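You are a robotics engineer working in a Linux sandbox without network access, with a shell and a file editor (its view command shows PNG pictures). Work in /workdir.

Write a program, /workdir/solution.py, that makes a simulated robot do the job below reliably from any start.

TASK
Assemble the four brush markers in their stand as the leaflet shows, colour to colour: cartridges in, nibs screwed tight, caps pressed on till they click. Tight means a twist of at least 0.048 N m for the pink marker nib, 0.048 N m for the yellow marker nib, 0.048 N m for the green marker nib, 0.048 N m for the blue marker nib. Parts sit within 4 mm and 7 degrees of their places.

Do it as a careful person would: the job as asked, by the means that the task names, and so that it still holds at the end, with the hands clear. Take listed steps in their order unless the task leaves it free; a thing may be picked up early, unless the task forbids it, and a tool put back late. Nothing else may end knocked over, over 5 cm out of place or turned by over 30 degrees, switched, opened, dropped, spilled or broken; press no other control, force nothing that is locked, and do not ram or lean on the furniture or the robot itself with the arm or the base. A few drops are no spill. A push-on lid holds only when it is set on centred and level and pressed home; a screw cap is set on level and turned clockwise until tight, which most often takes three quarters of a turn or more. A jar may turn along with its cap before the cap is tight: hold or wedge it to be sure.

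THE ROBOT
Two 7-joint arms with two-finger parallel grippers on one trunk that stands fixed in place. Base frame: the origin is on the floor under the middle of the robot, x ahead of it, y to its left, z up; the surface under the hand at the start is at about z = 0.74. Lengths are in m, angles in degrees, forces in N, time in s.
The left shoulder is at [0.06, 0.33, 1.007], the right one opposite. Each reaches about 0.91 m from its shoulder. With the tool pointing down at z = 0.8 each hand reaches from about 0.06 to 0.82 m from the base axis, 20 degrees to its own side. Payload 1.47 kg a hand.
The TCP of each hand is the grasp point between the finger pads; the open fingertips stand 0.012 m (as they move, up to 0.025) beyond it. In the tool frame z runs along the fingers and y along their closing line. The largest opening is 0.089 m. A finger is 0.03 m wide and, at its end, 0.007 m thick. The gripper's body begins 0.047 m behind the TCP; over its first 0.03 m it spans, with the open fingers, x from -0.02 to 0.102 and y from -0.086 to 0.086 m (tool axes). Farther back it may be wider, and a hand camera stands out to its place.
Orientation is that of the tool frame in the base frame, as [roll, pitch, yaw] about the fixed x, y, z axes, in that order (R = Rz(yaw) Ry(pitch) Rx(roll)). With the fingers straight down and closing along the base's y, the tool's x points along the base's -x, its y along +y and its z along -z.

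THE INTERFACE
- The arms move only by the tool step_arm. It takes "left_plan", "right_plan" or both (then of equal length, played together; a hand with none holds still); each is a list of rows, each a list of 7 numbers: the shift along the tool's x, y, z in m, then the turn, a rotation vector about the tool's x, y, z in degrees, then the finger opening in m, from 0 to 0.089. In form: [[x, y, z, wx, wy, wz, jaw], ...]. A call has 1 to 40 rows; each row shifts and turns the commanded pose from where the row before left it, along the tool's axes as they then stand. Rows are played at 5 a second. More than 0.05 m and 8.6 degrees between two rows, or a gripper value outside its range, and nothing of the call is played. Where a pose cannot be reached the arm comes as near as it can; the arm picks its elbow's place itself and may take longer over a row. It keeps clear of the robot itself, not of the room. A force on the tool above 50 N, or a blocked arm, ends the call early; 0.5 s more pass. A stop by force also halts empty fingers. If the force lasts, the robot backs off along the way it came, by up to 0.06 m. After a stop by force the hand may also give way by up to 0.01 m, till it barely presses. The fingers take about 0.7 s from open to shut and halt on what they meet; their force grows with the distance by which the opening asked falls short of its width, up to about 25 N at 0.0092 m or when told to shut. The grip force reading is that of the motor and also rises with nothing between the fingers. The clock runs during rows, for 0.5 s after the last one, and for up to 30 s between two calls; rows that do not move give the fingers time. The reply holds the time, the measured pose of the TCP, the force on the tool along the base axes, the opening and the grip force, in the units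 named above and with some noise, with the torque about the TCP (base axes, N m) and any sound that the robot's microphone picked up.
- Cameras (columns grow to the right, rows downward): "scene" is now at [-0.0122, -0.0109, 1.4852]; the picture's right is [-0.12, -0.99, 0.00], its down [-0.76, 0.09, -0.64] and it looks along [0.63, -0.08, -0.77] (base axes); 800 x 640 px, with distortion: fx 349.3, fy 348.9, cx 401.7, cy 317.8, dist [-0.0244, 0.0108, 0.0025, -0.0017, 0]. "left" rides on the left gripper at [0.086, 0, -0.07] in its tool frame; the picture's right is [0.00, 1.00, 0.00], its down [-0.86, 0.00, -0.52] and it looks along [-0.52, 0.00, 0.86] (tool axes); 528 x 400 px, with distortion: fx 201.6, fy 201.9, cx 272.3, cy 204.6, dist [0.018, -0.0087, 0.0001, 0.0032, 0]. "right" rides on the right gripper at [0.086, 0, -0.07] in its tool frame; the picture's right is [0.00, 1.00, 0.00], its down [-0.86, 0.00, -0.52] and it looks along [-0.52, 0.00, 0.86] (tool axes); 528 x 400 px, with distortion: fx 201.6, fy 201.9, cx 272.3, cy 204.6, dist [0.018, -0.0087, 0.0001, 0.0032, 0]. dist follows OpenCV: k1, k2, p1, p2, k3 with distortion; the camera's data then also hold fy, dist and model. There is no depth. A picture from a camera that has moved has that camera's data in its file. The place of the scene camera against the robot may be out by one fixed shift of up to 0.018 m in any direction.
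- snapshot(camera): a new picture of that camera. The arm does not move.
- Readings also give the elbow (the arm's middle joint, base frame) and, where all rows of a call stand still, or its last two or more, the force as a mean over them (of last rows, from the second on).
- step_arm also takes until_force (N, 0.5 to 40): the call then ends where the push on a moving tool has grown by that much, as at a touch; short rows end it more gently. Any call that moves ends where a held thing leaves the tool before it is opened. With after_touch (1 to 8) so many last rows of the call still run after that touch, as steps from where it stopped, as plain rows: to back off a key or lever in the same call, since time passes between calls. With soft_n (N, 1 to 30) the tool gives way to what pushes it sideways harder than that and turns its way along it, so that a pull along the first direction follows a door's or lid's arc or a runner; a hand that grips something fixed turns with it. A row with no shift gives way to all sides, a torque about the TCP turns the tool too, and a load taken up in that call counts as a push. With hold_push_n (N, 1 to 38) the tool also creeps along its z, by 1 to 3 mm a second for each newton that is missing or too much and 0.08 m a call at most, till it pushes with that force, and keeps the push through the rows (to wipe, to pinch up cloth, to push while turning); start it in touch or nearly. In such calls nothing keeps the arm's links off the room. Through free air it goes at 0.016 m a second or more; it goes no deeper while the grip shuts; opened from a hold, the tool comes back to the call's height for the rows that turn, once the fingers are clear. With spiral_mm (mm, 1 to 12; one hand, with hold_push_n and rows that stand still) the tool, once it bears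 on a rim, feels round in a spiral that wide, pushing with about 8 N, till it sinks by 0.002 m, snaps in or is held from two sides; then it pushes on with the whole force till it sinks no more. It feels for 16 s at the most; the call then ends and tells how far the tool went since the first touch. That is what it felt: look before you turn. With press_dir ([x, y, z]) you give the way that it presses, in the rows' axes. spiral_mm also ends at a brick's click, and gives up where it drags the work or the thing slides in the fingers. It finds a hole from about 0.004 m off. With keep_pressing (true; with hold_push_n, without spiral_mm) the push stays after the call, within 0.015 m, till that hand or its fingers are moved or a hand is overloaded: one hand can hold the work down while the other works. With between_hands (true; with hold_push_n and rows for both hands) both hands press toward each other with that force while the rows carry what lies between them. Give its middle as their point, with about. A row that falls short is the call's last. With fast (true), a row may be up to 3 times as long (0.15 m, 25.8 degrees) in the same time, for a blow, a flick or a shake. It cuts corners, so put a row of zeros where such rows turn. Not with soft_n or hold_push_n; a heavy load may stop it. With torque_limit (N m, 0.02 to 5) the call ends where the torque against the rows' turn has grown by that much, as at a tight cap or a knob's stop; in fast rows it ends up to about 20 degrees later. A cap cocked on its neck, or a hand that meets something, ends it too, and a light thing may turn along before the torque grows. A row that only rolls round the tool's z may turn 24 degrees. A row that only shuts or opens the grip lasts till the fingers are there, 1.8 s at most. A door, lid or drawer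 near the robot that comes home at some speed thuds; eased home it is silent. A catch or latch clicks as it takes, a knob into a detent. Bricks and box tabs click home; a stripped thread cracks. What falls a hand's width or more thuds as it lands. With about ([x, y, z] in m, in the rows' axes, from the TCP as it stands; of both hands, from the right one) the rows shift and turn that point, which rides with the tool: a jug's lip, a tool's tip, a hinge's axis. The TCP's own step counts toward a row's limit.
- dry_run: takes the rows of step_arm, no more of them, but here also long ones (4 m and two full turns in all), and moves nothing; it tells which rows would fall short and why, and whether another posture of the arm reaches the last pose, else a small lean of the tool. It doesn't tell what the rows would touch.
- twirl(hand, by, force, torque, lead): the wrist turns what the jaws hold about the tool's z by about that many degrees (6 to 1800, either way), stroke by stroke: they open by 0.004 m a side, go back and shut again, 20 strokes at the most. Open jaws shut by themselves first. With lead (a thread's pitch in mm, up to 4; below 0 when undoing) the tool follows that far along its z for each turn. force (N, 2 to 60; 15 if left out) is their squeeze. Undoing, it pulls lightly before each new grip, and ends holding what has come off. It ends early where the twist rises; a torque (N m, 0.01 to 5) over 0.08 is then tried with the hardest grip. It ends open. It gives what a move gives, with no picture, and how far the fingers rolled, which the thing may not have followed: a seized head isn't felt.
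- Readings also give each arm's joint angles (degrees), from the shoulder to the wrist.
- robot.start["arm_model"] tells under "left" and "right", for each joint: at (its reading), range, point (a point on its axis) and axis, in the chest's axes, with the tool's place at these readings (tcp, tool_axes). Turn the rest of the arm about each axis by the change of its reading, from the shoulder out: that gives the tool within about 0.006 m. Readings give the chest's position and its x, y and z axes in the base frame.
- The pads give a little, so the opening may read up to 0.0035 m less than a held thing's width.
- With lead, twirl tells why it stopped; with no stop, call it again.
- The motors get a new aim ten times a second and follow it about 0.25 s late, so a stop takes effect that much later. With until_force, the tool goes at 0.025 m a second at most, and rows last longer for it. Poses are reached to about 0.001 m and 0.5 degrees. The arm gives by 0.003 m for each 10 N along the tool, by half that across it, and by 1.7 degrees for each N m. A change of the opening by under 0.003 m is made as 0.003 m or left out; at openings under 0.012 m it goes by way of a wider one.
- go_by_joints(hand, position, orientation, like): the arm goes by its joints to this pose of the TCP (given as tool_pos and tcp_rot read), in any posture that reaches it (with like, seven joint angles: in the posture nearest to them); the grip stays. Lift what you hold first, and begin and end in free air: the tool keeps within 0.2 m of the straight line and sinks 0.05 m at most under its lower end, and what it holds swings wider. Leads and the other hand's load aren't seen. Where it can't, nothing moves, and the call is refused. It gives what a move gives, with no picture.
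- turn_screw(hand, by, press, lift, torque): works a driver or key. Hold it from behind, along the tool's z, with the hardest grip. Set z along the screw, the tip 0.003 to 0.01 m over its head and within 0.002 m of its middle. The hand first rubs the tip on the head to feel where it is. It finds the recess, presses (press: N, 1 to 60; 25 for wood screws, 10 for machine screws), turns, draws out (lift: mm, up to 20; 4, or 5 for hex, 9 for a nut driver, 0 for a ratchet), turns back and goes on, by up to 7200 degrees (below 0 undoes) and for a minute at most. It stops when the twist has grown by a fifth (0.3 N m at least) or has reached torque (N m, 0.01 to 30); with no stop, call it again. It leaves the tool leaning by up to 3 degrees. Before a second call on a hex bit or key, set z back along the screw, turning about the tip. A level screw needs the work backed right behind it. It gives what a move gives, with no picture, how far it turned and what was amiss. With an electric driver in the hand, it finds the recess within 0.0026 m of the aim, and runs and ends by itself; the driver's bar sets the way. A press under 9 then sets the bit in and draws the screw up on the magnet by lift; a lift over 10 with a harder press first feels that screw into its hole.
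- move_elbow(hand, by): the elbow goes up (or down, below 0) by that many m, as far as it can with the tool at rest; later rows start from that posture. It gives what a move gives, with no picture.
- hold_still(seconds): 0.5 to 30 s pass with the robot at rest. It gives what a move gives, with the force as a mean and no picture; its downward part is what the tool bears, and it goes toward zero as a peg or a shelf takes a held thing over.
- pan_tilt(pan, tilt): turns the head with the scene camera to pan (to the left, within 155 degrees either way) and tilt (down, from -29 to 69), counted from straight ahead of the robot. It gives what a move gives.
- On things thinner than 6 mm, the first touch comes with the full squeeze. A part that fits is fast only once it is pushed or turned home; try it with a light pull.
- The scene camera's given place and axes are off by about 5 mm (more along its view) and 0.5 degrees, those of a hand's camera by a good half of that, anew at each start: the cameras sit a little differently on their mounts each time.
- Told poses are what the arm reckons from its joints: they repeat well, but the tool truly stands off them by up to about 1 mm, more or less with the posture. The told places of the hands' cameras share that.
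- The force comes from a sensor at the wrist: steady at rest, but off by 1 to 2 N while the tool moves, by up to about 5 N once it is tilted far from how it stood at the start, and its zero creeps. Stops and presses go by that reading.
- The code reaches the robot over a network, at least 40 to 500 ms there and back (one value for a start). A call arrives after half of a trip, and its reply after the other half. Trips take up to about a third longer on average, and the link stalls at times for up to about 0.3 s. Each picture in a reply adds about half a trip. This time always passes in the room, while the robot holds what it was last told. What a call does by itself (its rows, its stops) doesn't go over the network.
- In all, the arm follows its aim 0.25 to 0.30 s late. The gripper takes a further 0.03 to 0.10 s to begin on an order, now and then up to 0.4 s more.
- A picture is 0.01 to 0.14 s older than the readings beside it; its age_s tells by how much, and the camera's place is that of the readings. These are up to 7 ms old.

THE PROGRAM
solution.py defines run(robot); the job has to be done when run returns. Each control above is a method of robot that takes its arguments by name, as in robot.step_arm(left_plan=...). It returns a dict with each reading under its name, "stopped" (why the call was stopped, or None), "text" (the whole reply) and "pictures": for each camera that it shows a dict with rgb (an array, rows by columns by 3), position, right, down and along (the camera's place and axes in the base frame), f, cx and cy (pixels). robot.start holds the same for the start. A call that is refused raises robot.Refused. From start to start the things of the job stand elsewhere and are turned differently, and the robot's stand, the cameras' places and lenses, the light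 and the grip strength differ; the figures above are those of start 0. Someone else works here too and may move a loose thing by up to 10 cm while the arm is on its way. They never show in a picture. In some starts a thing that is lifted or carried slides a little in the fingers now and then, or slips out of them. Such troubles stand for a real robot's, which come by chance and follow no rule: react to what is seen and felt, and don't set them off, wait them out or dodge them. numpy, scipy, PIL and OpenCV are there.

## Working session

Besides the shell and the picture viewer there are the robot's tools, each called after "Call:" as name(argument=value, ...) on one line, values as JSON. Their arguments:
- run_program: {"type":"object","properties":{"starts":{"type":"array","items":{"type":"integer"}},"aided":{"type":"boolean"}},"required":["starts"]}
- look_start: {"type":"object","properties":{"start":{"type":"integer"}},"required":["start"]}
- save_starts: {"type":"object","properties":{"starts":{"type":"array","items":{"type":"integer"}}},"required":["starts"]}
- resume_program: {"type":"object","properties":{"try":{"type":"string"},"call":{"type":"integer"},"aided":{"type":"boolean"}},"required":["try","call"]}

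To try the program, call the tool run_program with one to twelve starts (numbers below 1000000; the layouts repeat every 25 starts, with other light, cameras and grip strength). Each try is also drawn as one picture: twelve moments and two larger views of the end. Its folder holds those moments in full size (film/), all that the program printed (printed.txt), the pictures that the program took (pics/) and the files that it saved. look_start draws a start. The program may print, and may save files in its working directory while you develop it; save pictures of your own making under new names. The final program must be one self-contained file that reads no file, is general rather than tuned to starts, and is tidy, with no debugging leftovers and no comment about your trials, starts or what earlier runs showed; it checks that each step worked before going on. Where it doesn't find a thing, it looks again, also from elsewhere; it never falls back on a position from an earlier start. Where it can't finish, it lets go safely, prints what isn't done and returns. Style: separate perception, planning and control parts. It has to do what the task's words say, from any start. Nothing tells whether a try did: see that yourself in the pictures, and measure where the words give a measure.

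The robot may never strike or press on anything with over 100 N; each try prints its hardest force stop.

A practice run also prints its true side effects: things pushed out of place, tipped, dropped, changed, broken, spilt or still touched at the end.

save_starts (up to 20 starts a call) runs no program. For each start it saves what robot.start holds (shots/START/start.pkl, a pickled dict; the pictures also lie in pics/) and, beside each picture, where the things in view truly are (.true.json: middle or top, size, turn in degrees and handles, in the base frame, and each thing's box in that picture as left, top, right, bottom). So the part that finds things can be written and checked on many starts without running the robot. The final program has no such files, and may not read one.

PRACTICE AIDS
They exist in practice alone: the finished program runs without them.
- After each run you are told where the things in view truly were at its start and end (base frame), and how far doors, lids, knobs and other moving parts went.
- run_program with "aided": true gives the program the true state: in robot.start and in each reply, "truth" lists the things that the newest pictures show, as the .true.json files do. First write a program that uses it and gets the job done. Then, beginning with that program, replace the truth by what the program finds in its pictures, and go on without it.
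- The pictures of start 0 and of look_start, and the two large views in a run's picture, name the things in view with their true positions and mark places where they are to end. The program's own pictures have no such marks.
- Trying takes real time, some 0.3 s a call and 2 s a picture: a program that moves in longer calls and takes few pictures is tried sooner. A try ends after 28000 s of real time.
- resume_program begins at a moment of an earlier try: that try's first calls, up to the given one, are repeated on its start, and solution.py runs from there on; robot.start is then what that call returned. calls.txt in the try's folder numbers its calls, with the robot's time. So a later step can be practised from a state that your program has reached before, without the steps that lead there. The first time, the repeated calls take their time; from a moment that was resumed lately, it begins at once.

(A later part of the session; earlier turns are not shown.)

```bash
cd /workdir/src && sed -n 430,812p 20_perception.py
```

```text
    A ring near an end can pass for that end, so such a part is also tried end for end and shifted along itself.
    """
    def measured(part, reaches):
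        spread = [6, 6, 6, 12, 2, 1] if part.is_lying else [6, 6, 6, 0.3, 0.3, 1]
        return measure_part(views, part, spread, sunk_length(part), reaches)

    first = measured(guess, (6, 4, 3, 2))
    if first.quality < 0.6 or not (guess.kind is CAP or (guess.kind is CARTRIDGE and guess.is_lying)):
        return first
    part = first.part
    sight = unit(part.middle - np.mean([view.origin for view in views], axis=0))
    variants = [way.moved(sight * depth + part.axis * shift) for way in (part, part.reversed())
                for shift in np.arange(-8, 9, 2) * MM for depth in np.arange(-10, 11, 5) * MM]
    best = max(variants, key=lambda variant: compare(views, variant).gain)
    return max(first, measured(best, (2, 1.5, 1.5)), key=lambda sighting: sighting.gain)


def without_blinds(view, part, sunk, world):
    """A view in which whatever is known to stand between its camera and a part is masked out."""
    points = part.at(np.linspace(sunk + 4 * MM, part.kind.length - 2 * MM, 12))
    sights = points + np.linspace(0, 1, 60)[:, None, None] * (view.origin - points)
    pieces = [box.skin(0.03) for box in world.ground()[1:] if box.distance(sights).min() < 0]
    for other in world.parts(without=part):
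        if min(solid.distance(sights).min() for solid in other.solids()) < 0:
            pieces += [corners for corners, _, _ in slices_of(other)]
    if pieces:
        view = copy.copy(view)
        view.clear = view.clear * ~hull_mask(view, pieces, 2)
    return view


def propped_up(views, sighting):
    """The sighting of a lying part, or a plainly better one in which an end of it rests on something higher."""
    part = sighting.part
    axes = turn(np.outer([-28, -14, 14, 28], unit(np.cross(part.axis, UP)))) @ part.axis
    slanted = [replace(part, foot=part.middle - axis * part.kind.length / 2, axis=axis) for axis in axes]
    best = max((measure_part(views, guess, [6, 6, 6, 12, 8, 1], reaches=(6, 4, 3, 2)) for guess in slanted),
               key=lambda other: other.gain)
    return best if best.gain > 1.05 * sighting.gain and abs(best.part.tilt - 90) > 10 else sighting


def measured_with_care(views, sighting, world):
    """The sighting of a lying part, bettered where it is partly hidden or has an end on something higher."""
    open_views = [without_blinds(view, sighting.part, 0.0, world) for view in views]
    if open_views != views and (again := settle_guess(open_views, sighting.part)).seen > 0.5:
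        views, sighting = open_views, replace(again, seen=sighting.seen)
    return replace(propped_up(views, sighting), seen=sighting.seen) if sighting.quality < 0.96 else sighting


def unexplained(view, colour, parts, least=0.5, margin=5):
    """The pixels of a colour that none of the parts accounts for."""
    mask = (paint(view, colour) > least) & (view.clear > 0)
    for part in parts:
        if part.colour == colour:
            mask &= ~part_mask(view, part, margin)
    return mask


def is_grounded(part, world):
    """Whether a part is neither deep in the ground nor high above it."""
    points = part.at(np.linspace(sunk_length(part), part.kind.length, 5))
    return -6 * MM < min(box.distance(points).min() for box in world.ground()) < 35 * MM


def is_on_stand(part, world):
    return part.lowest > STAND_TOP - 5 * MM and world.level_at(part.middle) > STAND_TOP - MM


def find_parts(views, colour, world, is_of_interest):
    """The loose parts of a colour that two or more views show, one of each kind at most."""
    sightings = []
    for view in views:
        patches = unexplained(view, colour, [s.part for s in sightings if s.quality > 0.9], margin=2)
        for pixels in blobs(cv2.morphologyEx(np.uint8(patches), cv2.MORPH_CLOSE, np.ones((5, 5), np.uint8)), 50):
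            if is_of_interest(view.on_plane(pixels.mean(axis=0), TABLE_Z + 20 * MM)[0]):
                sightings += [settle_guess(views, guess) for kind in world.loose_kinds(colour)
                              for guess in guesses(views, view, pixels, kind, colour)]
    chosen = []
    for sighting in sorted(sightings, key=lambda s: -s.gain):
        part = sighting.part
        if any(o.part.kind is part.kind or overlap(o.part, part) or overlap(part, o.part) for o in chosen):
            continue
        if part.is_lying and sighting.quality > 0.6:
            sighting = measured_with_care(views, sighting, world)
        least_quality = 0.62 if is_on_stand(part, world) else 0.78     # the wood tints what stands on it
        if sighting.quality > least_quality and sighting.seen > 0.8 and is_grounded(sighting.part, world):
            chosen.append(sighting)
    return chosen


# --- The table from the head's camera ----------------------------------------

SURFACE_REDNESS = {"table": (-0.24, -0.075), "pale": (-0.075, 0.08), "wood": (0.05, 0.4)}
CELL = 4 * MM
WORK_AREA = np.array([[0.2, -0.8], [1.1, 0.8]])


def surface(view, name):
    """For each pixel, from 0 to 1, how surely it shows that surface."""
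    if name not in view.maps:
        low, high = SURFACE_REDNESS[name]
        view.maps[name] = np.clip(0.5 + np.minimum(view.redness - low, high - view.redness) / 0.05, 0, 1)
    return view.maps[name]


def placements(view, name, height, inside, outside, yaws):
    """Level poses, best first, at which one rectangle (x0, x1, y0, y1) shows a surface and others the table."""
    xs, ys = (np.arange(low, high, CELL) for low, high in WORK_AREA.T)
    cells = np.stack(np.meshgrid(xs, ys, [height], indexing="ij"), -1)[:, :, 0]
    own, table = (sample(surface(view, key), view.project(cells)) for key in (name, "table"))
    ticks = np.arange(-60, 61) * CELL
    offsets = np.stack(np.meshgrid(ticks, ticks, indexing="ij"), -1)

    def share(image, rectangles, yaw):
        x, y = np.moveaxis(offsets @ turn(UP * yaw)[:2, :2], -1, 0)
        masks = [(x >= x0) & (x <= x1) & (y >= y0) & (y <= y1) for x0, x1, y0, y1 in rectangles]
        return cv2.filter2D(image, -1, np.float32(np.mean([m / m.sum() for m in masks], axis=0)),
                            borderType=cv2.BORDER_CONSTANT)

    scores = np.array([share(own, [inside], yaw) + share(table, outside, yaw) for yaw in yaws]) / 2
    while scores.max() > 0.55:
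        k, row, column = np.unravel_index(np.argmax(scores), scores.shape)
        yield make_pose(cells[row, column], turn(UP * yaws[k]))
        scores[:, np.linalg.norm(cells - cells[row, column], axis=-1) < 0.2] = 0


def slab_placements(view, name, size, height):
    x, y = np.asarray(size[:2]) / 2
    near, far = 6 * MM, 22 * MM + height - TABLE_Z
    rim = [(x + near, x + far, -y, y), (-x - far, -x - near, -y, y),
           (-x, x, y + near, y + far), (-x, x, -y - far, -y - near)]
    return placements(view, name, height, (-x, x, -y, y), rim, np.arange(-90, 90, 4))


def fit_on_table(views, corners, pose, reaches, spread=(15, 15)):
    return fit_outline(views, OnTable(corners), pose, [*spread, 0.01, 0.01, 0.01, 4], reaches)


def refined(views, thing, reaches=(6, 4, 2, 2), spread=(15, 15)):
    """A board or the leaflet as the views show it; as it was if they show too little of it."""
    fit = fit_on_table(views, thing.corners(), thing.pose, reaches, spread)
    return replace(thing, pose=fit.pose) if fit.support > 0.4 and fit.found > 60 else thing


def find_stand(view, known):
    """The stand, with the order of the colours read from its labels; or None. A known one has not been turned round."""
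    patch = np.array([(x, y, 0) for x in (-10, 0, 10) for y in (-3, 0, 3)]) * MM

    def label_shares(stand):
        pixels = view.project(transform(stand.pose, LABELS[:, None] + patch))
        return np.array([sample(paint(view, colour), label).mean() for colour, label in zip(stand.order, pixels)])

    for rough in slab_placements(view, "wood", STAND_SIZE, STAND_TOP):
        away = unit((rough[:3, 3] - view.origin) * [1, 1, 0])   # its front passes for a part of its top
        fits = [fit_on_table([view], Stand.corners(), shifted(rough, away * k * MM), (6, 4, 2, 2)) for k in (0, 15, 30)]
        fitted = max(fits, key=lambda fit: fit.support).pose
        stands = [Stand(pose, order) for pose in (fitted, fitted @ make_pose(np.zeros(3), turn(UP * 180)))
                  for order in itertools.permutations(COLOURS)
                  if not known or (order == known.order and pose[:3, 0] @ known.pose[:3, 0] > 0)]
        best = max(stands, key=lambda stand: label_shares(stand).sum())
        if np.sum(label_shares(best) > 0.3) >= (2 if known else 3):
            return best
    return None


def find_boards(view, known):
    """The boards. The one with studs shows them as dark dots, but so do sockets once their parts are gone."""
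    light = view.rgb.max(axis=2)
    dots = 1 - ndimage.minimum_filter(light, 7) / (cv2.medianBlur(np.uint8(light.clip(0, 255)), 15) + 1.0)
    boards = []
    for rough in itertools.islice(slab_placements(view, "pale", BOARD_SIZE, STUD_BOARD_TOP), 2):
        board = refined([view], Board(rough, True))
        pixels = view.project(transform(board.pose, STUDS))
        coloured = np.max([sample(cv2.dilate(paint(view, c), np.ones((7, 7))), pixels) for c in COLOURS], axis=0)
        studded = [other.studded for other in known if np.linalg.norm(other.pose[:3, 3] - board.pose[:3, 3]) < 0.15]
        if not (studded[0] if studded else np.sum((sample(dots, pixels) > 0.25) & (coloured < 0.3)) >= 2):
            raised = shifted(board.pose, (SOCKET_BOARD_TOP - STUD_BOARD_TOP) * UP)
            board = refined([view], Board(raised, False))
        boards.append(board)
    return boards


def find_leaflet(view):
    y = LEAFLET_WIDTH / 2
    rim = [(-0.02, -0.004, -y, y), (0, 0.05, y + 0.01, y + 0.05), (0, 0.05, -y - 0.05, -y - 0.01)]
    for rough in placements(view, "pale", TABLE_Z, (0.004, 0.03, -y, y), rim, np.arange(-40, 41, 4)):
        fit = fit_on_table([view], Leaflet.corners(), rough, (6, 4, 2, 2))
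        if fit.support > 0.25:
            return Leaflet(fit.pose)
    return None


def blank_out_fixtures(view, world):
    """Take the leaflet's prints, the labels and the markers in the stand out of a view's colours."""
    prints = hull_mask(view, [transform(world.leaflet.pose, Leaflet.corners(13 * MM))] if world.leaflet else [], 2)
    patch = np.array([(x, y, 0) for x in (-25, 25) for y in (-11, 11)]) * MM
    for colour, label in zip(world.stand.order, LABELS):
        pieces = [transform(world.stand.pose, label + patch)]
        if world.progress[colour]:
            pieces += [corners for corners, _, _ in slices_of(world.marker(colour))]
        view.fixed[colour] = np.uint8(prints | hull_mask(view, pieces, 4))
        paint(view, colour)[view.fixed[colour] > 0] = 0


def find_spots(view, world):
    """The patches of the parts' colours on the table, the boards and the stand that no known part accounts for."""
    blank_out_fixtures(view, world)
    light = view.rgb.mean(axis=2)
    lit = light > 0.4 * np.percentile(light, 75)
    ground = np.float32(lit) * np.maximum(surface(view, "table"), surface(view, "pale"))
    ground[hull_mask(view, [world.stand.solid().skin(1.0)], 0)] = 1
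    least_area = 30 * MM ** 2 * (view.focus[0] / (view.origin[2] - TABLE_Z)) ** 2
    spots = []
    for colour in COLOURS:
        patches = unexplained(view, colour, world.loose.values(), 0.35)
        for pixels in blobs(cv2.morphologyEx(np.uint8(patches), cv2.MORPH_CLOSE, np.ones((7, 3))), least_area):
            middle = pixels.mean(axis=0)
            around = middle + circle(1.0)[:, :2] * (np.ptp(pixels, axis=0) / 2 + 5)
            rough = view.on_plane(middle, SOCKET_BOARD_TOP + 20 * MM)[0]
            level, height = world.level_at(rough), (70 if world.has_sockets_at(rough) else 25) * MM
            place = view.on_plane(middle, level + height / 2)[0]
            if sample(ground, around).mean() > 0.5 and np.all((WORK_AREA[0] < place[:2]) & (place[:2] < WORK_AREA[1])):
                solid = Rod(place - UP * height / 2, place + UP * height / 2, 18 * MM)
                spots.append(Spot(colour, place, [solid] if level < STAND_TOP - MM else []))
    return spots


def note_scene(view, world):
    """Take what is known of the table anew from a view of all of it; tells whether it shows the stand."""
    stand = find_stand(view, world.stand)
    if stand:
        if not world.stand or np.abs(transform(world.stand.pose, HOLES) - transform(stand.pose, HOLES)).max() > 15 * MM:
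            world.stand = stand     # else the close look that was had of it tells more
        world.leaflet = find_leaflet(view) or world.leaflet
        world.boards, world.loose = find_boards(view, world.boards), {}
        world.spots = find_spots(view, world)
    return bool(stand)


# --- Close looks with a hand's camera ----------------------------------------

LOOK_RADIUS = 0.085     # how far from the place looked at a pair of views shows all


def measure_stand(views, stand):
    """The stand's pose from its outline and then from its holes; or None."""
    rough = fit_on_table(views, Stand.corners(), stand.pose, (24, 12, 6, 3))
    fit = fit_outline(views, Holes(HOLES), rough.pose, [5, 5, 0.05, 0.01, 0.01, 2], (5, 3, 2, 2))
    best = fit if fit.support > 0.5 else rough if rough.support > 0.4 else None
    return best and replace(stand, pose=best.pose)


def rested(part, world):
    """A part that seems to rest on the ground or in a socket, set exactly there."""
    level = world.level_at(part.at(np.linspace(0.2, 0.8, 3) * part.kind.shank))
    if part.tilt < 5 and world.has_sockets_at(part.foot) and part.lowest < level - SOCKET_DEPTH / 2:
        level -= SOCKET_DEPTH
    gap = part.lowest - level
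    return part.moved(-UP * gap) if abs(np.sin(np.radians(2 * part.tilt))) < 0.17 and abs(gap) < 6 * MM else part


def right_way_up(views, part):
    """A standing cap as its upper end shows it: the open end is dark in the middle. Other parts stay as they are."""
    if part.kind is not CAP or part.is_lying:
        return part
    top = part.middle + UP * CAP.length / 2
    middle, rim = (np.median([sample(view.rgb.sum(axis=2), view.project(top + circle(radius))) for view in views])
                   for radius in (4 * MM, 8.3 * MM))
    return part if (middle < 0.65 * rim) == (part.axis[2] < 0) else part.reversed()


def note_parts(views, place, world):
    """Bring what is known of the loose parts round a place up to date; gives the parts that were seen well."""
    def is_near(point, reach=LOOK_RADIUS):
        return np.linalg.norm((point - place)[:2]) < reach

    world.boards = [refined(views, board, (22, 12, 6, 3, 2)) for board in world.boards]
    world.leaflet = world.leaflet and refined(views, world.leaflet, (14, 8, 3, 2), spread=(15, 0.01))
    world.loose = {key: part for key, part in world.loose.items() if not is_near(part.middle)}
    world.spots = [spot for spot in world.spots if not is_near(spot.place)]
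    for view in views:
        blank_out_fixtures(view, world)
    found = []
    for colour in COLOURS:
        sightings = find_parts(views, colour, world, lambda p: is_near(p, 1.4 * LOOK_RADIUS))
        parts = [right_way_up(views, rested(s.part, world)) for s in sightings
                 if s.seen > 0.9 and is_near(s.part.middle, 1.2 * LOOK_RADIUS)]
        for part in parts:
            world.note(part)
        found += parts
        patches = unexplained(views[0], colour, [*world.loose.values(), *(s.part for s in sightings)])
        for pixels in blobs(cv2.morphologyEx(np.uint8(patches), cv2.MORPH_OPEN, np.ones((3, 3))), 50):
            rough = views[0].on_plane(pixels.mean(axis=0), STUD_BOARD_TOP + 10 * MM)[0]
            level, height = world.level_at(rough), (70 if world.has_sockets_at(rough) else 22) * MM
            (x, y), size, angle = cv2.minAreaRect(np.float32(views[0].on_plane(pixels, level + 10 * MM)[:, :2]))
            middle = np.array([x, y, level + height / 2])
            if is_near(middle):
                world.spots.append(Spot(colour, middle, [Box(make_pose(middle, turn(UP * angle)), [*size, height])]))
    return found


def note_strays(views, world):
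    """Take note of loose parts that have come to lie or to stand on top of the stand."""
    stand = world.stand.solid()
    for view in views:
        blank_out_fixtures(view, world)
    for colour in COLOURS:
        for sighting in find_parts(views, colour, world, lambda point: stand.distance(point) < 0.12):
            if is_on_stand(sighting.part, world):
                world.note(rested(sighting.part, world))


def measure_again(view, part, sunk, world):
    """A part from one close view, with its height taken as known; None if it isn't there.

    A part that is mostly hidden, or partly hidden and seems not to have moved, is taken to be where it was.
    One view tells little of where a lying part ends, so one that still fits it well is not shifted along itself.
    """
    view = without_blinds(view, part, sunk, world)
    unmoved = compare([view], part, sunk)
    if unmoved.seen < 0.4:
        return part
    spread = [0.1, 4, 0.1 if unmoved.quality > 0.85 else 4, 4, 0.2, 1] if part.is_lying else [4, 4, 0.1, 0.1, 0.1, 1]
    sighting = measure_part([view], part, spread, sunk, (8, 5, 3, 2, 2))
    moved = np.linalg.norm(sighting.part.middle - part.middle)
    if sighting.seen > 0.4 and sighting.quality > 0.55 and moved < 7 * MM:
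        return sighting.part
    return part if sighting.quality > 0.3 and moved < 4 * MM else None


def measure_slide(views, load):
    """From views given in the tool frame: how a part lies in the fingers if it has plainly slid, else None."""
    for view in views:
        view.clear[cv2.GaussianBlur(view.rgb, (0, 0), 1).max(axis=2) < 30] = 0     # too dark to show a colour
    side, pivot = np.array([0.0, 1.0, 0.0]), UP * (fingertip(load.width) - 12 * MM)
    across = np.cross(side, unit(load.middle - views[0].origin))
    slides = [load.placed(make_pose(pivot + across * shift, turn(side * angle)) @ make_pose(-pivot))
              for shift in np.arange(-20, 21, 2.5) * MM for angle in range(-40, 41, 10)]
    gains = np.array([compare(views, part).gain for part in slides]) / (len(views) * part_mask(views[0], load, 0).sum())
    ends = views[0].project(np.array([part.at(np.array([0, load.kind.length])) for part in (load, *slides)]))
    slight = np.linalg.norm(ends[1:] - ends[0], axis=-1).max(axis=1) <= 7
    return slides[np.argmax(gains)] if gains.max() - gains[slight].max() > 0.075 else None


def measure_marker(views, marker):
    """The sighting of a marker that stands in its hole, where it may lean a little."""
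    return measure_part(views, marker, [3, 3, 0.4, 0.4, 0.4, 1], HOLE_DEPTH, (7, 5, 3, 2, 2))


def measure_nib(views, nib):
    """A nib on its barrel, seen from above, with its height taken as known; None if it isn't there."""
    sighting = measure_part(views, nib, [4, 4, 2, 0.2, 0.2, 1], reaches=(8, 5, 3, 2, 2))
    shift = sighting.part.at(NIB.shank / 2) - nib.at(NIB.shank / 2)
    return nib.moved(shift * [1, 1, 0]) if sighting.quality > 0.55 else None


def measure_hole(views, hole):
    """The middle of one of the stand's holes from a guess, which holds if the hand hides it; None if it isn't there."""
    fit = fit_outline(views, Holes([np.zeros(3)]), make_pose(hole), [4, 4, 0.3, 0.01, 0.01, 0.01], (6, 4, 2, 2))
    return hole if fit.expected < 40 else fit.pose[:3, 3] if fit.support > 0.5 else None


def measure_aim(views, world, step, colour):
    """The point on which a step's part has to be centred; None if its hole or its marker isn't there."""
    if step is SET_BARREL:
        stands = (measure_stand(views, world.stand), world.stand)
        holes = (measure_hole(views, stand.hole(colour)) for stand in stands if stand)
        return next((hole for hole in holes if hole is not None), None)
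    sighting = measure_marker(views, world.marker(colour))
    return sighting.part.at(step.narrows) if sighting.quality > 0.55 and sighting.seen > 0.3 else None


def steps_seen(views, world, colour):
    """How many steps the marker of a colour looks to have been through, but for the last one, which does not show.

    None if the views show neither a marker nor an empty hole.
    """
    sightings = [measure_marker(views, world.marker(colour, steps)) for steps in range(1, len(STEPS))]
    best = max(sightings, key=lambda sighting: sighting.gain)
    if best.quality > 0.55:
        return sightings.index(best) + 1
    return None if measure_hole(views, world.stand.hole(colour)) is None else 0
```

Call:
run_program(starts=[424,425,426,427,428,429,430,431,432,433,434,435])

```text
start 424: the program ran to its end; ended at 1650 s after 1153 calls; force stops 0; side effects: none; picture: runs/047_start424/film.png
truly, at the start (base frame, m): marker stand middle [0.606, -0.112, 0.759], turned -88.0 degrees; pink marker barrel middle [0.658, 0.235, 0.785], turned -90.0 degrees; pink ink cartridge middle [0.543, 0.175, 0.775], turned -90.0 degrees; yellow marker barrel middle [0.658, 0.115, 0.785], turned -90.0 degrees; yellow ink cartridge middle [0.543, 0.235, 0.775], turned -90.0 degrees; green marker barrel middle [0.658, 0.295, 0.785], turned -90.0 degrees; green ink cartridge middle [0.543, 0.115, 0.775], turned -90.0 degrees; blue marker barrel middle [0.658, 0.175, 0.785], turned -90.0 degrees; blue ink cartridge middle [0.543, 0.295, 0.775], turned -90.0 degrees; pink marker nib middle [0.696, -0.522, 0.759], turned -152.0 degrees; pink marker cap middle [0.673, -0.41, 0.759], turned -76.0 degrees; yellow marker nib middle [0.502, -0.52, 0.759],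 turned 159.0 degrees; yellow marker cap middle [0.58, -0.433, 0.759], turned -150.0 degrees; green marker nib middle [0.613, -0.391, 0.759], turned 18.0 degrees; green marker cap middle [0.716, -0.335, 0.759], turned 148.0 degrees; blue marker nib middle [0.574, -0.496, 0.759], turned -152.0 degrees
truly, at the end (base frame, m): marker stand middle [0.606, -0.112, 0.759], turned -88.0 degrees; pink marker barrel middle [0.611, -0.015, 0.793], turned -125.0 degrees; yellow marker barrel middle [0.613, -0.079, 0.793], turned -121.0 degrees; green marker barrel middle [0.615, -0.144, 0.793], turned -66.0 degrees; blue marker barrel middle [0.617, -0.207, 0.793], turned -124.0 degrees; pink marker nib middle [0.611, -0.015, 0.858], turned 144.0 degrees; pink marker cap middle [0.611, -0.015, 0.876], turned 161.0 degrees; yellow marker nib middle [0.613, -0.079, 0.858], turned -77.0 degrees; yellow marker cap middle [0.613, -0.079, 0.876], turned 149.0 degrees; green marker nib middle [0.615, -0.144, 0.858], turned -96.0 degrees; green marker cap middle [0.615, -0.144, 0.876], turned -100.0 degrees; blue marker nib middle [0.617, -0.207, 0.858], turned -107.0 degrees; blue marker cap middle [0.617, -0.207, 0.876], turned -68.0 degrees; nib board middle [0.586, -0.396, 0.748], turned -88.0 degrees
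Setback at 'nib set on', yellow: the yellow nib is no longer where it was.
All four markers are assembled.

start 425: the program ran to its end; ended at 1748 s after 1167 calls; force stops 0; side effects: none; picture: runs/047_start425/film.png
truly, at the start (base frame, m): marker stand middle [0.522, -0.08, 0.759], turned -96.0 degrees; pink marker barrel middle [0.608, 0.285, 0.785], turned -90.0 degrees; pink ink cartridge middle [0.493, 0.225, 0.775], turned -90.0 degrees; yellow marker barrel middle [0.608, 0.165, 0.785], turned -90.0 degrees; yellow ink cartridge middle [0.493, 0.285, 0.775], turned -90.0 degrees; green marker barrel middle [0.608, 0.345, 0.785], turned -90.0 degrees; green ink cartridge middle [0.493, 0.165, 0.775], turned -90.0 degrees; blue marker barrel middle [0.608, 0.225, 0.785], turned -90.0 degrees; blue ink cartridge middle [0.493, 0.345, 0.775], turned -90.0 degrees; pink marker nib middle [0.64, -0.439, 0.759], turned 115.0 degrees; pink marker cap middle [0.54, -0.454, 0.759], turned 120.0 degrees; yellow marker nib middle [0.688, -0.333, 0.759], turned 179.0 degrees; yellow marker cap middle [0.667, -0.275, 0.759], turned -84.0 degrees; green marker nib middle [0.468, -0.378, 0.759], turned -82.0 degrees; green marker cap middle [0.565, -0.346, 0.759], turned -170.0 degrees; blue marker nib middle [0.566, -0.28, 0.759], turned -29.0 degrees
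truly, at the end (base frame, m): marker stand middle [0.522, -0.08, 0.759], turned -96.0 degrees; pink marker barrel middle [0.54, 0.015, 0.793], turned -125.0 degrees; yellow marker barrel middle [0.533, -0.049, 0.793], turned -123.0 degrees; green marker barrel middle [0.526, -0.113, 0.793], turned -133.0 degrees; blue marker barrel middle [0.519, -0.176, 0.793], turned -131.0 degrees; pink marker nib middle [0.54, 0.015, 0.858], turned 169.0 degrees; pink marker cap middle [0.54, 0.015, 0.876], turned 13.0 degrees; yellow marker nib middle [0.533, -0.049, 0.858], turned 148.0 degrees; yellow marker cap middle [0.533, -0.049, 0.876], turned 137.0 degrees; green marker nib middle [0.526, -0.113, 0.858], turned 157.0 degrees; green marker cap middle [0.526, -0.113, 0.876], turned -81.0 degrees; blue marker nib middle [0.519, -0.176, 0.858], turned -69.0 degrees; blue marker cap middle [0.519, -0.176, 0.876], turned 137.0 degrees; nib board middle [0.553, -0.365, 0.748], turned -90.0 degrees; barrel board middle [0.553, 0.255, 0.75], turned -90.0 degrees
Setback at 'cap set on', pink: the pink cap is no longer where it was.
Setback at 'cap set on', pink: go_by_joints was refused: it found no way there; nothing moved.
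All four markers are assembled.

start 426: the program ran to its end; ended at 1631 s after 1190 calls; force stops 0; side effects: none; picture: runs/047_start426/film.png
truly, at the start (base frame, m): marker stand middle [0.693, -0.017, 0.759], turned -99.0 degrees; pink marker barrel middle [0.758, 0.335, 0.785], turned -90.0 degrees; pink ink cartridge middle [0.643, 0.275, 0.775], turned -90.0 degrees; yellow marker barrel middle [0.758, 0.215, 0.785], turned -90.0 degrees; yellow ink cartridge middle [0.643, 0.335, 0.775], turned -90.0 degrees; green marker barrel middle [0.758, 0.395, 0.785], turned -90.0 degrees; green ink cartridge middle [0.643, 0.215, 0.775], turned -90.0 degrees; blue marker barrel middle [0.758, 0.275, 0.785], turned -90.0 degrees; blue ink cartridge middle [0.643, 0.395, 0.775], turned -90.0 degrees; pink marker nib middle [0.643, -0.283, 0.759], turned -44.0 degrees; pink marker cap middle [0.756, -0.368, 0.77], turned -96.0 degrees; yellow marker nib middle [0.62, -0.441, 0.759], turned -32.0 degrees; yellow marker cap middle [0.755, -0.274, 0.759], turned 72.0 degrees; green marker nib middle [0.701, -0.32, 0.759], turned 36.0 degrees; green marker cap middle [0.697, -0.389, 0.759], turned 87.0 degrees; blue marker nib middle [0.615, -0.325, 0.759], turned 81.0 degrees
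truly, at the end (base frame, m): marker stand middle [0.693, -0.017, 0.759], turned -99.0 degrees; pink marker barrel middle [0.715, 0.077, 0.793], turned -126.0 degrees; yellow marker barrel middle [0.705, 0.013, 0.793], turned -134.0 degrees; green marker barrel middle [0.696, -0.05, 0.793], turned -126.0 degrees; blue marker barrel middle [0.686, -0.113, 0.793], turned -110.0 degrees; pink marker nib middle [0.715, 0.077, 0.858], turned 159.0 degrees; pink marker cap middle [0.715, 0.077, 0.876], turned -66.0 degrees; yellow marker nib middle [0.705, 0.013, 0.858], turned -156.0 degrees; yellow marker cap middle [0.705, 0.013, 0.876], turned -157.0 degrees; green marker nib middle [0.696, -0.05, 0.858], turned 119.0 degrees; green marker cap middle [0.696, -0.05, 0.876], turned -44.0 degrees; blue marker nib middle [0.686, -0.113, 0.858], turned -21.0 degrees; blue marker cap middle [0.686, -0.113, 0.876], turned 144.0 degrees
All four markers are assembled.

start 427: the program ran to its end; ended at 1979 s after 1202 calls; force stops 0; side effects: none; picture: runs/047_start427/film.png
truly, at the start (base frame, m): marker stand middle [0.554, -0.057, 0.759], turned -88.0 degrees; pink marker barrel middle [0.608, 0.285, 0.785], turned -90.0 degrees; pink ink cartridge middle [0.493, 0.225, 0.775], turned -90.0 degrees; yellow marker barrel middle [0.608, 0.165, 0.785], turned -90.0 degrees; yellow ink cartridge middle [0.493, 0.285, 0.775], turned -90.0 degrees; green marker barrel middle [0.608, 0.345, 0.785], turned -90.0 degrees; green ink cartridge middle [0.493, 0.165, 0.775], turned -90.0 degrees; blue marker barrel middle [0.608, 0.225, 0.785], turned -90.0 degrees; blue ink cartridge middle [0.493, 0.345, 0.775], turned -90.0 degrees; pink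 marker nib middle [0.437, -0.457, 0.759], turned 49.0 degrees; pink marker cap middle [0.533, -0.431, 0.759], turned 59.0 degrees; yellow marker nib middle [0.649, -0.359, 0.759], turned -157.0 degrees; yellow marker cap middle [0.484, -0.473, 0.759], turned 174.0 degrees; green marker nib middle [0.605, -0.384, 0.759], turned -154.0 degrees; green marker cap middle [0.518, -0.296, 0.759], turned 45.0 degrees; blue marker nib middle [0.49, -0.432, 0.759], turned -137.0 degrees
truly, at the end (base frame, m): marker stand middle [0.554, -0.057, 0.759], turned -88.0 degrees; pink marker barrel middle [0.559, 0.039, 0.793], turned -122.0 degrees; yellow marker barrel middle [0.561, -0.025, 0.793], turned -121.0 degrees; green marker barrel middle [0.563, -0.089, 0.793], turned -164.0 degrees; blue marker barrel middle [0.565, -0.153, 0.793], turned -161.0 degrees; pink marker nib middle [0.559, 0.039, 0.858], turned -169.0 degrees; pink marker cap middle [0.559, 0.039, 0.876], turned -166.0 degrees; yellow marker nib middle [0.561, -0.025, 0.858], turned -164.0 degrees; yellow marker cap middle [0.561, -0.025, 0.876], turned 171.0 degrees; green marker nib middle [0.563, -0.089, 0.858], turned -95.0 degrees; green marker cap middle [0.563, -0.089, 0.876], turned -64.0 degrees; blue marker nib middle [0.565, -0.153, 0.858], turned 79.0 degrees; blue marker cap middle [0.565, -0.153, 0.876], turned -76.0 degrees; nib board middle [0.536, -0.35, 0.748], turned -88.0 degrees; barrel board middle [0.553, 0.255, 0.75], turned -90.0 degrees
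Setback at 'nib set on', blue: the blue nib is no longer where it was.
All four markers are assembled.

start 428: the program ran to its end; ended at 1924 s after 1111 calls; force stops 0; side effects: none; picture: runs/047_start428/film.png
truly, at the start (base frame, m): marker stand middle [0.618, -0.055, 0.759], turned -90.0 degrees; pink marker barrel middle [0.658, 0.285, 0.785], turned -90.0 degrees; pink ink cartridge middle [0.543, 0.225, 0.775], turned -90.0 degrees; yellow marker barrel middle [0.658, 0.165, 0.785], turned -90.0 degrees; yellow ink cartridge middle [0.543, 0.285, 0.775], turned -90.0 degrees; green marker barrel middle [0.658, 0.345, 0.785], turned -90.0 degrees; green ink cartridge middle [0.543, 0.165, 0.775], turned -90.0 degrees; blue marker barrel middle [0.658, 0.225, 0.785], turned -90.0 degrees; blue ink cartridge middle [0.543, 0.345, 0.775], turned -90.0 degrees; pink marker nib middle [0.737, -0.457, 0.759], turned 138.0 degrees; pink marker cap middle [0.725, -0.377, 0.759], turned 91.0 degrees; yellow marker nib middle [0.615, -0.339, 0.759], turned 170.0 degrees; yellow marker cap middle [0.543, -0.309, 0.759], turned -108.0 degrees; green marker nib middle [0.636, -0.283, 0.759], turned -114.0 degrees; green marker cap middle [0.525, -0.452, 0.759], turned -13.0 degrees; blue marker nib middle [0.663, -0.471, 0.759], turned 23.0 degrees
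truly, at the end (base frame, m): marker stand middle [0.618, -0.055, 0.759], turned -90.0 degrees; pink marker barrel middle [0.626, 0.041, 0.793], turned -130.0 degrees; yellow marker barrel middle [0.626, -0.023, 0.793], turned -108.0 degrees; green marker barrel middle [0.626, -0.087, 0.793], turned -77.0 degrees; blue marker barrel middle [0.626, -0.151, 0.793], turned -152.0 degrees; pink marker nib middle [0.626, 0.041, 0.858], turned 149.0 degrees; pink marker cap middle [0.626, 0.041, 0.876], turned 172.0 degrees; yellow marker nib middle [0.626, -0.023, 0.858], turned 175.0 degrees; yellow marker cap middle [0.626, -0.023, 0.876], turned 5.0 degrees; green marker nib middle [0.626, -0.087, 0.858], turned 161.0 degrees; green marker cap middle [0.626, -0.087, 0.876], turned -46.0 degrees; blue marker nib middle [0.626, -0.151, 0.858], turned 131.0 degrees; blue marker cap middle [0.626, -0.151, 0.876], turned 143.0 degrees; nib board middle [0.616, -0.36, 0.748], turned -90.0 degrees
All four markers are assembled.

start 429: the program ran to its end; ended at 1846 s after 1107 calls; force stops 0; side effects: none; picture: runs/047_start429/film.png
truly, at the start (base frame, m): marker stand middle [0.6, 0.019, 0.759], turned -92.0 degrees; pink marker barrel middle [0.658, 0.385, 0.785], turned -90.0 degrees; pink ink cartridge middle [0.543, 0.325, 0.775], turned -90.0 degrees; yellow marker barrel middle [0.658, 0.265, 0.785], turned -90.0 degrees; yellow ink cartridge middle [0.543, 0.385, 0.775], turned -90.0 degrees; green marker barrel middle [0.658, 0.445, 0.785], turned -90.0 degrees; green ink cartridge middle [0.543, 0.265, 0.775], turned -90.0 degrees; blue marker barrel middle [0.658, 0.325, 0.785], turned -90.0 degrees; blue ink cartridge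 middle [0.543, 0.445, 0.775], turned -90.0 degrees; pink marker nib middle [0.715, -0.236, 0.759], turned 123.0 degrees; pink marker cap middle [0.573, -0.233, 0.759], turned 159.0 degrees; yellow marker nib middle [0.588, -0.356, 0.759], turned 120.0 degrees; yellow marker cap middle [0.496, -0.366, 0.759], turned 167.0 degrees; green marker nib middle [0.711, -0.364, 0.759], turned 27.0 degrees; green marker cap middle [0.608, -0.277, 0.759], turned -67.0 degrees; blue marker nib middle [0.499, -0.23, 0.759], turned -83.0 degrees
truly, at the end (base frame, m): marker stand middle [0.6, 0.019, 0.759], turned -92.0 degrees; pink marker barrel middle [0.61, 0.114, 0.793], turned -126.0 degrees; yellow marker barrel middle [0.609, 0.051, 0.793], turned -121.0 degrees; green marker barrel middle [0.607, -0.013, 0.793], turned -124.0 degrees; blue marker barrel middle [0.605, -0.077, 0.793], turned -130.0 degrees; pink marker nib middle [0.61, 0.114, 0.858], turned -179.0 degrees; pink marker cap middle [0.61, 0.114, 0.876], turned -167.0 degrees; yellow marker nib middle [0.609, 0.051, 0.858], turned 163.0 degrees; yellow marker cap middle [0.609, 0.051, 0.876], turned 176.0 degrees; green marker nib middle [0.607, -0.013, 0.858], turned 141.0 degrees; green marker cap middle [0.607, -0.013, 0.876], turned 119.0 degrees; blue marker nib middle [0.605, -0.077, 0.858], turned -90.0 degrees; blue marker cap middle [0.605, -0.077, 0.876], turned 24.0 degrees; barrel board middle [0.603, 0.355, 0.75], turned -90.0 degrees
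All four markers are assembled.

start 430: the program ran to its end; ended at 1634 s after 1142 calls; force stops 0; side effects: none; picture: runs/047_start430/film.png
truly, at the start (base frame, m): marker stand middle [0.509, -0.081, 0.759], turned -89.0 degrees; pink marker barrel middle [0.558, 0.285, 0.785], turned -90.0 degrees; pink ink cartridge middle [0.443, 0.225, 0.775], turned -90.0 degrees; yellow marker barrel middle [0.558, 0.165, 0.785], turned -90.0 degrees; yellow ink cartridge middle [0.443, 0.285, 0.775], turned -90.0 degrees; green marker barrel middle [0.558, 0.345, 0.785], turned -90.0 degrees; green ink cartridge middle [0.443, 0.165, 0.775], turned -90.0 degrees; blue marker barrel middle [0.558, 0.225, 0.785], turned -90.0 degrees; blue ink cartridge middle [0.443, 0.345, 0.775], turned -90.0 degrees; pink marker nib middle [0.593, -0.432, 0.759], turned -156.0 degrees; pink marker cap middle [0.492, -0.303, 0.759], turned 66.0 degrees; yellow marker nib middle [0.617, -0.386, 0.759], turned 161.0 degrees; yellow marker cap middle [0.388, -0.301, 0.759], turned -15.0 degrees; green marker nib middle [0.409, -0.452, 0.759], turned -1.0 degrees; green marker cap middle [0.408, -0.34, 0.759], turned -135.0 degrees; blue marker nib middle [0.636, -0.477, 0.759], turned 146.0 degrees
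truly, at the end (base frame, m): marker stand middle [0.509, -0.081, 0.759], turned -89.0 degrees; pink marker barrel middle [0.515, 0.015, 0.793], turned -129.0 degrees; yellow marker barrel middle [0.516, -0.049, 0.793], turned -136.0 degrees; green marker barrel middle [0.518, -0.113, 0.793], turned -161.0 degrees; blue marker barrel middle [0.519, -0.177, 0.793], turned 141.0 degrees; pink marker nib middle [0.515, 0.015, 0.858], turned 149.0 degrees; pink marker cap middle [0.515, 0.015, 0.876], turned 160.0 degrees; yellow marker nib middle [0.516, -0.049, 0.858], turned 145.0 degrees; yellow marker cap middle [0.516, -0.049, 0.876], turned 170.0 degrees; green marker nib middle [0.518, -0.113, 0.858], turned -91.0 degrees; green marker cap middle [0.518, -0.113, 0.876], turned -102.0 degrees; blue marker nib middle [0.519, -0.177, 0.858], turned -74.0 degrees; blue marker cap middle [0.519, -0.177, 0.876], turned -100.0 degrees; nib board middle [0.503, -0.365, 0.748], turned -90.0 degrees; barrel board middle [0.503, 0.255, 0.75], turned -90.0 degrees
All four markers are assembled.

start 431: the program ran to its end; ended at 1728 s after 1128 calls; force stops 0; side effects: none; picture: runs/047_start431/film.png
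truly, at the start (base frame, m): marker stand middle [0.482, 0.019, 0.759], turned -98.0 degrees; pink marker barrel middle [0.558, 0.385, 0.785], turned -90.0 degrees; pink ink cartridge middle [0.443, 0.325, 0.775], turned -90.0 degrees; yellow marker barrel middle [0.558, 0.265, 0.785], turned -90.0 degrees; yellow ink cartridge middle [0.443, 0.385, 0.775], turned -90.0 degrees; green marker barrel middle [0.558, 0.445, 0.785], turned -90.0 degrees; green ink cartridge middle [0.443, 0.265, 0.775], turned -90.0 degrees; blue marker barrel middle [0.558, 0.325, 0.785], turned -90.0 degrees; blue ink cartridge middle [0.443, 0.445, 0.775], turned -90.0 degrees; pink marker nib middle [0.544, -0.066, 0.75], turned -65.0 degrees; pink marker cap middle [0.502, -0.389, 0.759], turned 93.0 degrees; yellow marker nib middle [0.537, -0.315, 0.759], turned 139.0 degrees; yellow marker cap middle [0.409, -0.362, 0.759], turned 77.0 degrees; green marker nib middle [0.624, -0.31, 0.759], turned 88.0 degrees; green marker cap middle [0.453, -0.321, 0.759], turned 120.0 degrees; blue marker nib middle [0.64, -0.269, 0.759], turned 75.0 degrees
truly, at the end (base frame, m): marker stand middle [0.482, 0.019, 0.759], turned -98.0 degrees; pink marker barrel middle [0.502, 0.113, 0.793], turned -131.0 degrees; yellow marker barrel middle [0.494, 0.05, 0.793], turned -124.0 degrees; green marker barrel middle [0.485, -0.013, 0.793], turned -146.0 degrees; blue marker barrel middle [0.477, -0.077, 0.793], turned -164.0 degrees; pink marker nib middle [0.502, 0.113, 0.858], turned 87.0 degrees; pink marker cap middle [0.502, 0.113, 0.876], turned 176.0 degrees; yellow marker nib middle [0.494, 0.05, 0.858], turned 94.0 degrees; yellow marker cap middle [0.494, 0.05, 0.876], turned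 96.0 degrees; green marker nib middle [0.485, -0.013, 0.858], turned 157.0 degrees; green marker cap middle [0.485, -0.013, 0.876], turned 171.0 degrees; blue marker nib middle [0.477, -0.077, 0.858], turned -51.0 degrees; blue marker cap middle [0.477, -0.077, 0.876], turned -85.0 degrees; barrel board middle [0.503, 0.355, 0.75], turned -90.0 degrees; nib board middle [0.503, -0.265, 0.748], turned -90.0 degrees
All four markers are assembled.

start 432: the program ran to its end; ended at 1542 s after 1097 calls; force stops 0; side effects: none; picture: runs/047_start432/film.png
truly, at the start (base frame, m): marker stand middle [0.582, -0.122, 0.759], turned -81.0 degrees; pink marker barrel middle [0.658, 0.235, 0.785], turned -90.0 degrees; pink ink cartridge middle [0.543, 0.175, 0.775], turned -90.0 degrees; yellow marker barrel middle [0.658, 0.115, 0.785], turned -90.0 degrees; yellow ink cartridge middle [0.543, 0.235, 0.775], turned -90.0 degrees; green marker barrel middle [0.658, 0.295, 0.785], turned -90.0 degrees; green ink cartridge middle [0.543, 0.115, 0.775], turned -90.0 degrees; blue marker barrel middle [0.658, 0.175, 0.785], turned -90.0 degrees; blue ink cartridge middle [0.543, 0.295, 0.775], turned -90.0 degrees; pink marker nib middle [0.653, -0.478, 0.759], turned 149.0 degrees; pink marker cap middle [0.55, -0.417, 0.759], turned -148.0 degrees; yellow marker nib middle [0.652, -0.367, 0.759], turned 78.0 degrees; yellow marker cap middle [0.654, -0.553, 0.759], turned -130.0 degrees; green marker nib middle [0.59, -0.489, 0.759], turned 106.0 degrees; green marker cap middle [0.641, -0.436, 0.759], turned -119.0 degrees; blue marker nib middle [0.532, -0.359, 0.759], turned -149.0 degrees
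truly, at the end (base frame, m): marker stand middle [0.582, -0.122, 0.759], turned -81.0 degrees; pink marker barrel middle [0.575, -0.026, 0.793], turned -125.0 degrees; yellow marker barrel middle [0.585, -0.089, 0.793], turned -119.0 degrees; green marker barrel middle [0.595, -0.152, 0.793], turned -66.0 degrees; blue marker barrel middle [0.605, -0.215, 0.793], turned -145.0 degrees; pink marker nib middle [0.575, -0.026, 0.858], turned 159.0 degrees; pink marker cap middle [0.575, -0.026, 0.876], turned 157.0 degrees; yellow marker nib middle [0.585, -0.089, 0.858], turned 95.0 degrees; yellow marker cap middle [0.585, -0.089, 0.876], turned 103.0 degrees; green marker nib middle [0.595, -0.152, 0.858], turned -177.0 degrees; green marker cap middle [0.595, -0.152, 0.876], turned 159.0 degrees; blue marker nib middle [0.605, -0.215, 0.858], turned -115.0 degrees; blue marker cap middle [0.605, -0.215, 0.876], turned -83.0 degrees; nib board middle [0.583, -0.422, 0.748], turned -94.0 degrees
All four markers are assembled.

start 433: the program ran to its end; ended at 1873 s after 1138 calls; force stops 0; side effects: none; picture: runs/047_start433/film.png
truly, at the start (base frame, m): marker stand middle [0.69, 0.078, 0.759], turned -100.0 degrees; pink marker barrel middle [0.758, 0.435, 0.785], turned -90.0 degrees; pink ink cartridge middle [0.643, 0.375, 0.775], turned -90.0 degrees; yellow marker barrel middle [0.758, 0.315, 0.785], turned -90.0 degrees; yellow ink cartridge middle [0.643, 0.435, 0.775], turned -90.0 degrees; green marker barrel middle [0.758, 0.495, 0.785], turned -90.0 degrees; green ink cartridge middle [0.643, 0.315, 0.775], turned -90.0 degrees; blue marker barrel middle [0.758, 0.375, 0.785], turned -90.0 degrees; blue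 ink cartridge middle [0.643, 0.495, 0.775], turned -90.0 degrees; pink marker nib middle [0.808, -0.146, 0.759], turned 89.0 degrees; pink marker cap middle [0.599, -0.134, 0.759], turned 67.0 degrees; yellow marker nib middle [0.804, -0.324, 0.759], turned 165.0 degrees; yellow marker cap middle [0.731, -0.285, 0.759], turned 87.0 degrees; green marker nib middle [0.613, -0.28, 0.759], turned 100.0 degrees; green marker cap middle [0.603, -0.333, 0.759], turned 16.0 degrees; blue marker nib middle [0.671, -0.339, 0.759], turned 45.0 degrees
truly, at the end (base frame, m): marker stand middle [0.69, 0.078, 0.759], turned -100.0 degrees; pink marker barrel middle [0.715, 0.171, 0.793], turned -113.0 degrees; yellow marker barrel middle [0.703, 0.108, 0.793], turned -111.0 degrees; green marker barrel middle [0.692, 0.045, 0.793], turned -123.0 degrees; blue marker barrel middle [0.681, -0.018, 0.793], turned -126.0 degrees; pink marker nib middle [0.715, 0.171, 0.858], turned -165.0 degrees; pink marker cap middle [0.715, 0.171, 0.876], turned 175.0 degrees; yellow marker nib middle [0.703, 0.108, 0.858], turned -179.0 degrees; yellow marker cap middle [0.703, 0.108, 0.876], turned 157.0 degrees; green marker nib middle [0.692, 0.045, 0.858], turned -87.0 degrees; green marker cap middle [0.692, 0.045, 0.876], turned -148.0 degrees; blue marker nib middle [0.681, -0.018, 0.858], turned -111.0 degrees; blue marker cap middle [0.681, -0.018, 0.876], turned 138.0 degrees
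Setback at 'cap set on', yellow: the fingers met something beside the yellow cap.
All four markers are assembled.

start 434: the program ran to its end; ended at 1534 s after 1090 calls; force stops 0; side effects: none; picture: runs/047_start434/film.png
truly, at the start (base frame, m): marker stand middle [0.518, 0.045, 0.759], turned -90.0 degrees; pink marker barrel middle [0.558, 0.385, 0.785], turned -90.0 degrees; pink ink cartridge middle [0.443, 0.325, 0.775], turned -90.0 degrees; yellow marker barrel middle [0.558, 0.265, 0.785], turned -90.0 degrees; yellow ink cartridge middle [0.443, 0.385, 0.775], turned -90.0 degrees; green marker barrel middle [0.558, 0.445, 0.785], turned -90.0 degrees; green ink cartridge middle [0.443, 0.265, 0.775], turned -90.0 degrees; blue marker barrel middle [0.558, 0.325, 0.785], turned -90.0 degrees; blue ink cartridge middle [0.443, 0.445, 0.775], turned -90.0 degrees; pink marker nib middle [0.635, -0.215, 0.759], turned 80.0 degrees; pink marker cap middle [0.531, -0.348, 0.759], turned -168.0 degrees; yellow marker nib middle [0.46, -0.39, 0.759], turned -140.0 degrees; yellow marker cap middle [0.626, -0.273, 0.759], turned -155.0 degrees; green marker nib middle [0.523, -0.386, 0.759], turned 172.0 degrees; green marker cap middle [0.566, -0.307, 0.759], turned 167.0 degrees; blue marker nib middle [0.552, -0.207, 0.759], turned 42.0 degrees
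truly, at the end (base frame, m): marker stand middle [0.518, 0.045, 0.759], turned -90.0 degrees; pink marker barrel middle [0.526, 0.141, 0.793], turned -121.0 degrees; yellow marker barrel middle [0.526, 0.077, 0.793], turned -116.0 degrees; green marker barrel middle [0.526, 0.013, 0.793], turned -146.0 degrees; blue marker barrel middle [0.526, -0.051, 0.793], turned -176.0 degrees; pink marker nib middle [0.526, 0.141, 0.858], turned 168.0 degrees; pink marker cap middle [0.526, 0.141, 0.876], turned -149.0 degrees; yellow marker nib middle [0.526, 0.077, 0.858], turned 168.0 degrees; yellow marker cap middle [0.526, 0.077, 0.876], turned 170.0 degrees; green marker nib middle [0.526, 0.013, 0.858], turned 161.0 degrees; green marker cap middle [0.526, 0.013, 0.876], turned -117.0 degrees; blue marker nib middle [0.526, -0.051, 0.858], turned -93.0 degrees; blue marker cap middle [0.526, -0.051, 0.876], turned 22.0 degrees; barrel board middle [0.503, 0.355, 0.75], turned -90.0 degrees; nib board middle [0.515, -0.258, 0.748], turned -90.0 degrees
All four markers are assembled.

start 435: the program ran to its end; ended at 1678 s after 1107 calls; force stops 0; side effects: none; picture: runs/047_start435/film.png
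truly, at the start (base frame, m): marker stand middle [0.638, -0.063, 0.759], turned -98.0 degrees; pink marker barrel middle [0.708, 0.285, 0.785], turned -90.0 degrees; pink ink cartridge middle [0.593, 0.225, 0.775], turned -90.0 degrees; yellow marker barrel middle [0.708, 0.165, 0.785], turned -90.0 degrees; yellow ink cartridge middle [0.593, 0.285, 0.775], turned -90.0 degrees; green marker barrel middle [0.708, 0.345, 0.785], turned -90.0 degrees; green ink cartridge middle [0.593, 0.165, 0.775], turned -90.0 degrees; blue marker barrel middle [0.708, 0.225, 0.785], turned -90.0 degrees; blue ink cartridge middle [0.593, 0.345, 0.775], turned -90.0 degrees; pink marker nib middle [0.652, -0.355, 0.759], turned 16.0 degrees; pink marker cap middle [0.788, -0.49, 0.759], turned 121.0 degrees; yellow marker nib middle [0.544, -0.341, 0.759], turned -5.0 degrees; yellow marker cap middle [0.617, -0.535, 0.75], turned -71.0 degrees; green marker nib middle [0.789, -0.328, 0.759], turned 33.0 degrees; green marker cap middle [0.621, -0.297, 0.759], turned 123.0 degrees; blue marker nib middle [0.559, -0.437, 0.759], turned -175.0 degrees
truly, at the end (base frame, m): marker stand middle [0.638, -0.063, 0.759], turned -98.0 degrees; pink marker barrel middle [0.66, 0.03, 0.793], turned -114.0 degrees; yellow marker barrel middle [0.65, -0.033, 0.793], turned -122.0 degrees; green marker barrel middle [0.641, -0.096, 0.793], turned -174.0 degrees; blue marker barrel middle [0.631, -0.159, 0.793], turned -110.0 degrees; pink marker nib middle [0.66, 0.03, 0.858], turned 172.0 degrees; pink marker cap middle [0.66, 0.03, 0.876], turned 168.0 degrees; yellow marker nib middle [0.65, -0.033, 0.858], turned 143.0 degrees; yellow marker cap middle [0.65, -0.033, 0.876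], turned 163.0 degrees; green marker nib middle [0.641, -0.096, 0.858], turned 106.0 degrees; green marker cap middle [0.641, -0.096, 0.876], turned -110.0 degrees; blue marker nib middle [0.631, -0.159, 0.858], turned -101.0 degrees; blue marker cap middle [0.631, -0.159, 0.876], turned -26.0 degrees
All four markers are assembled.
```

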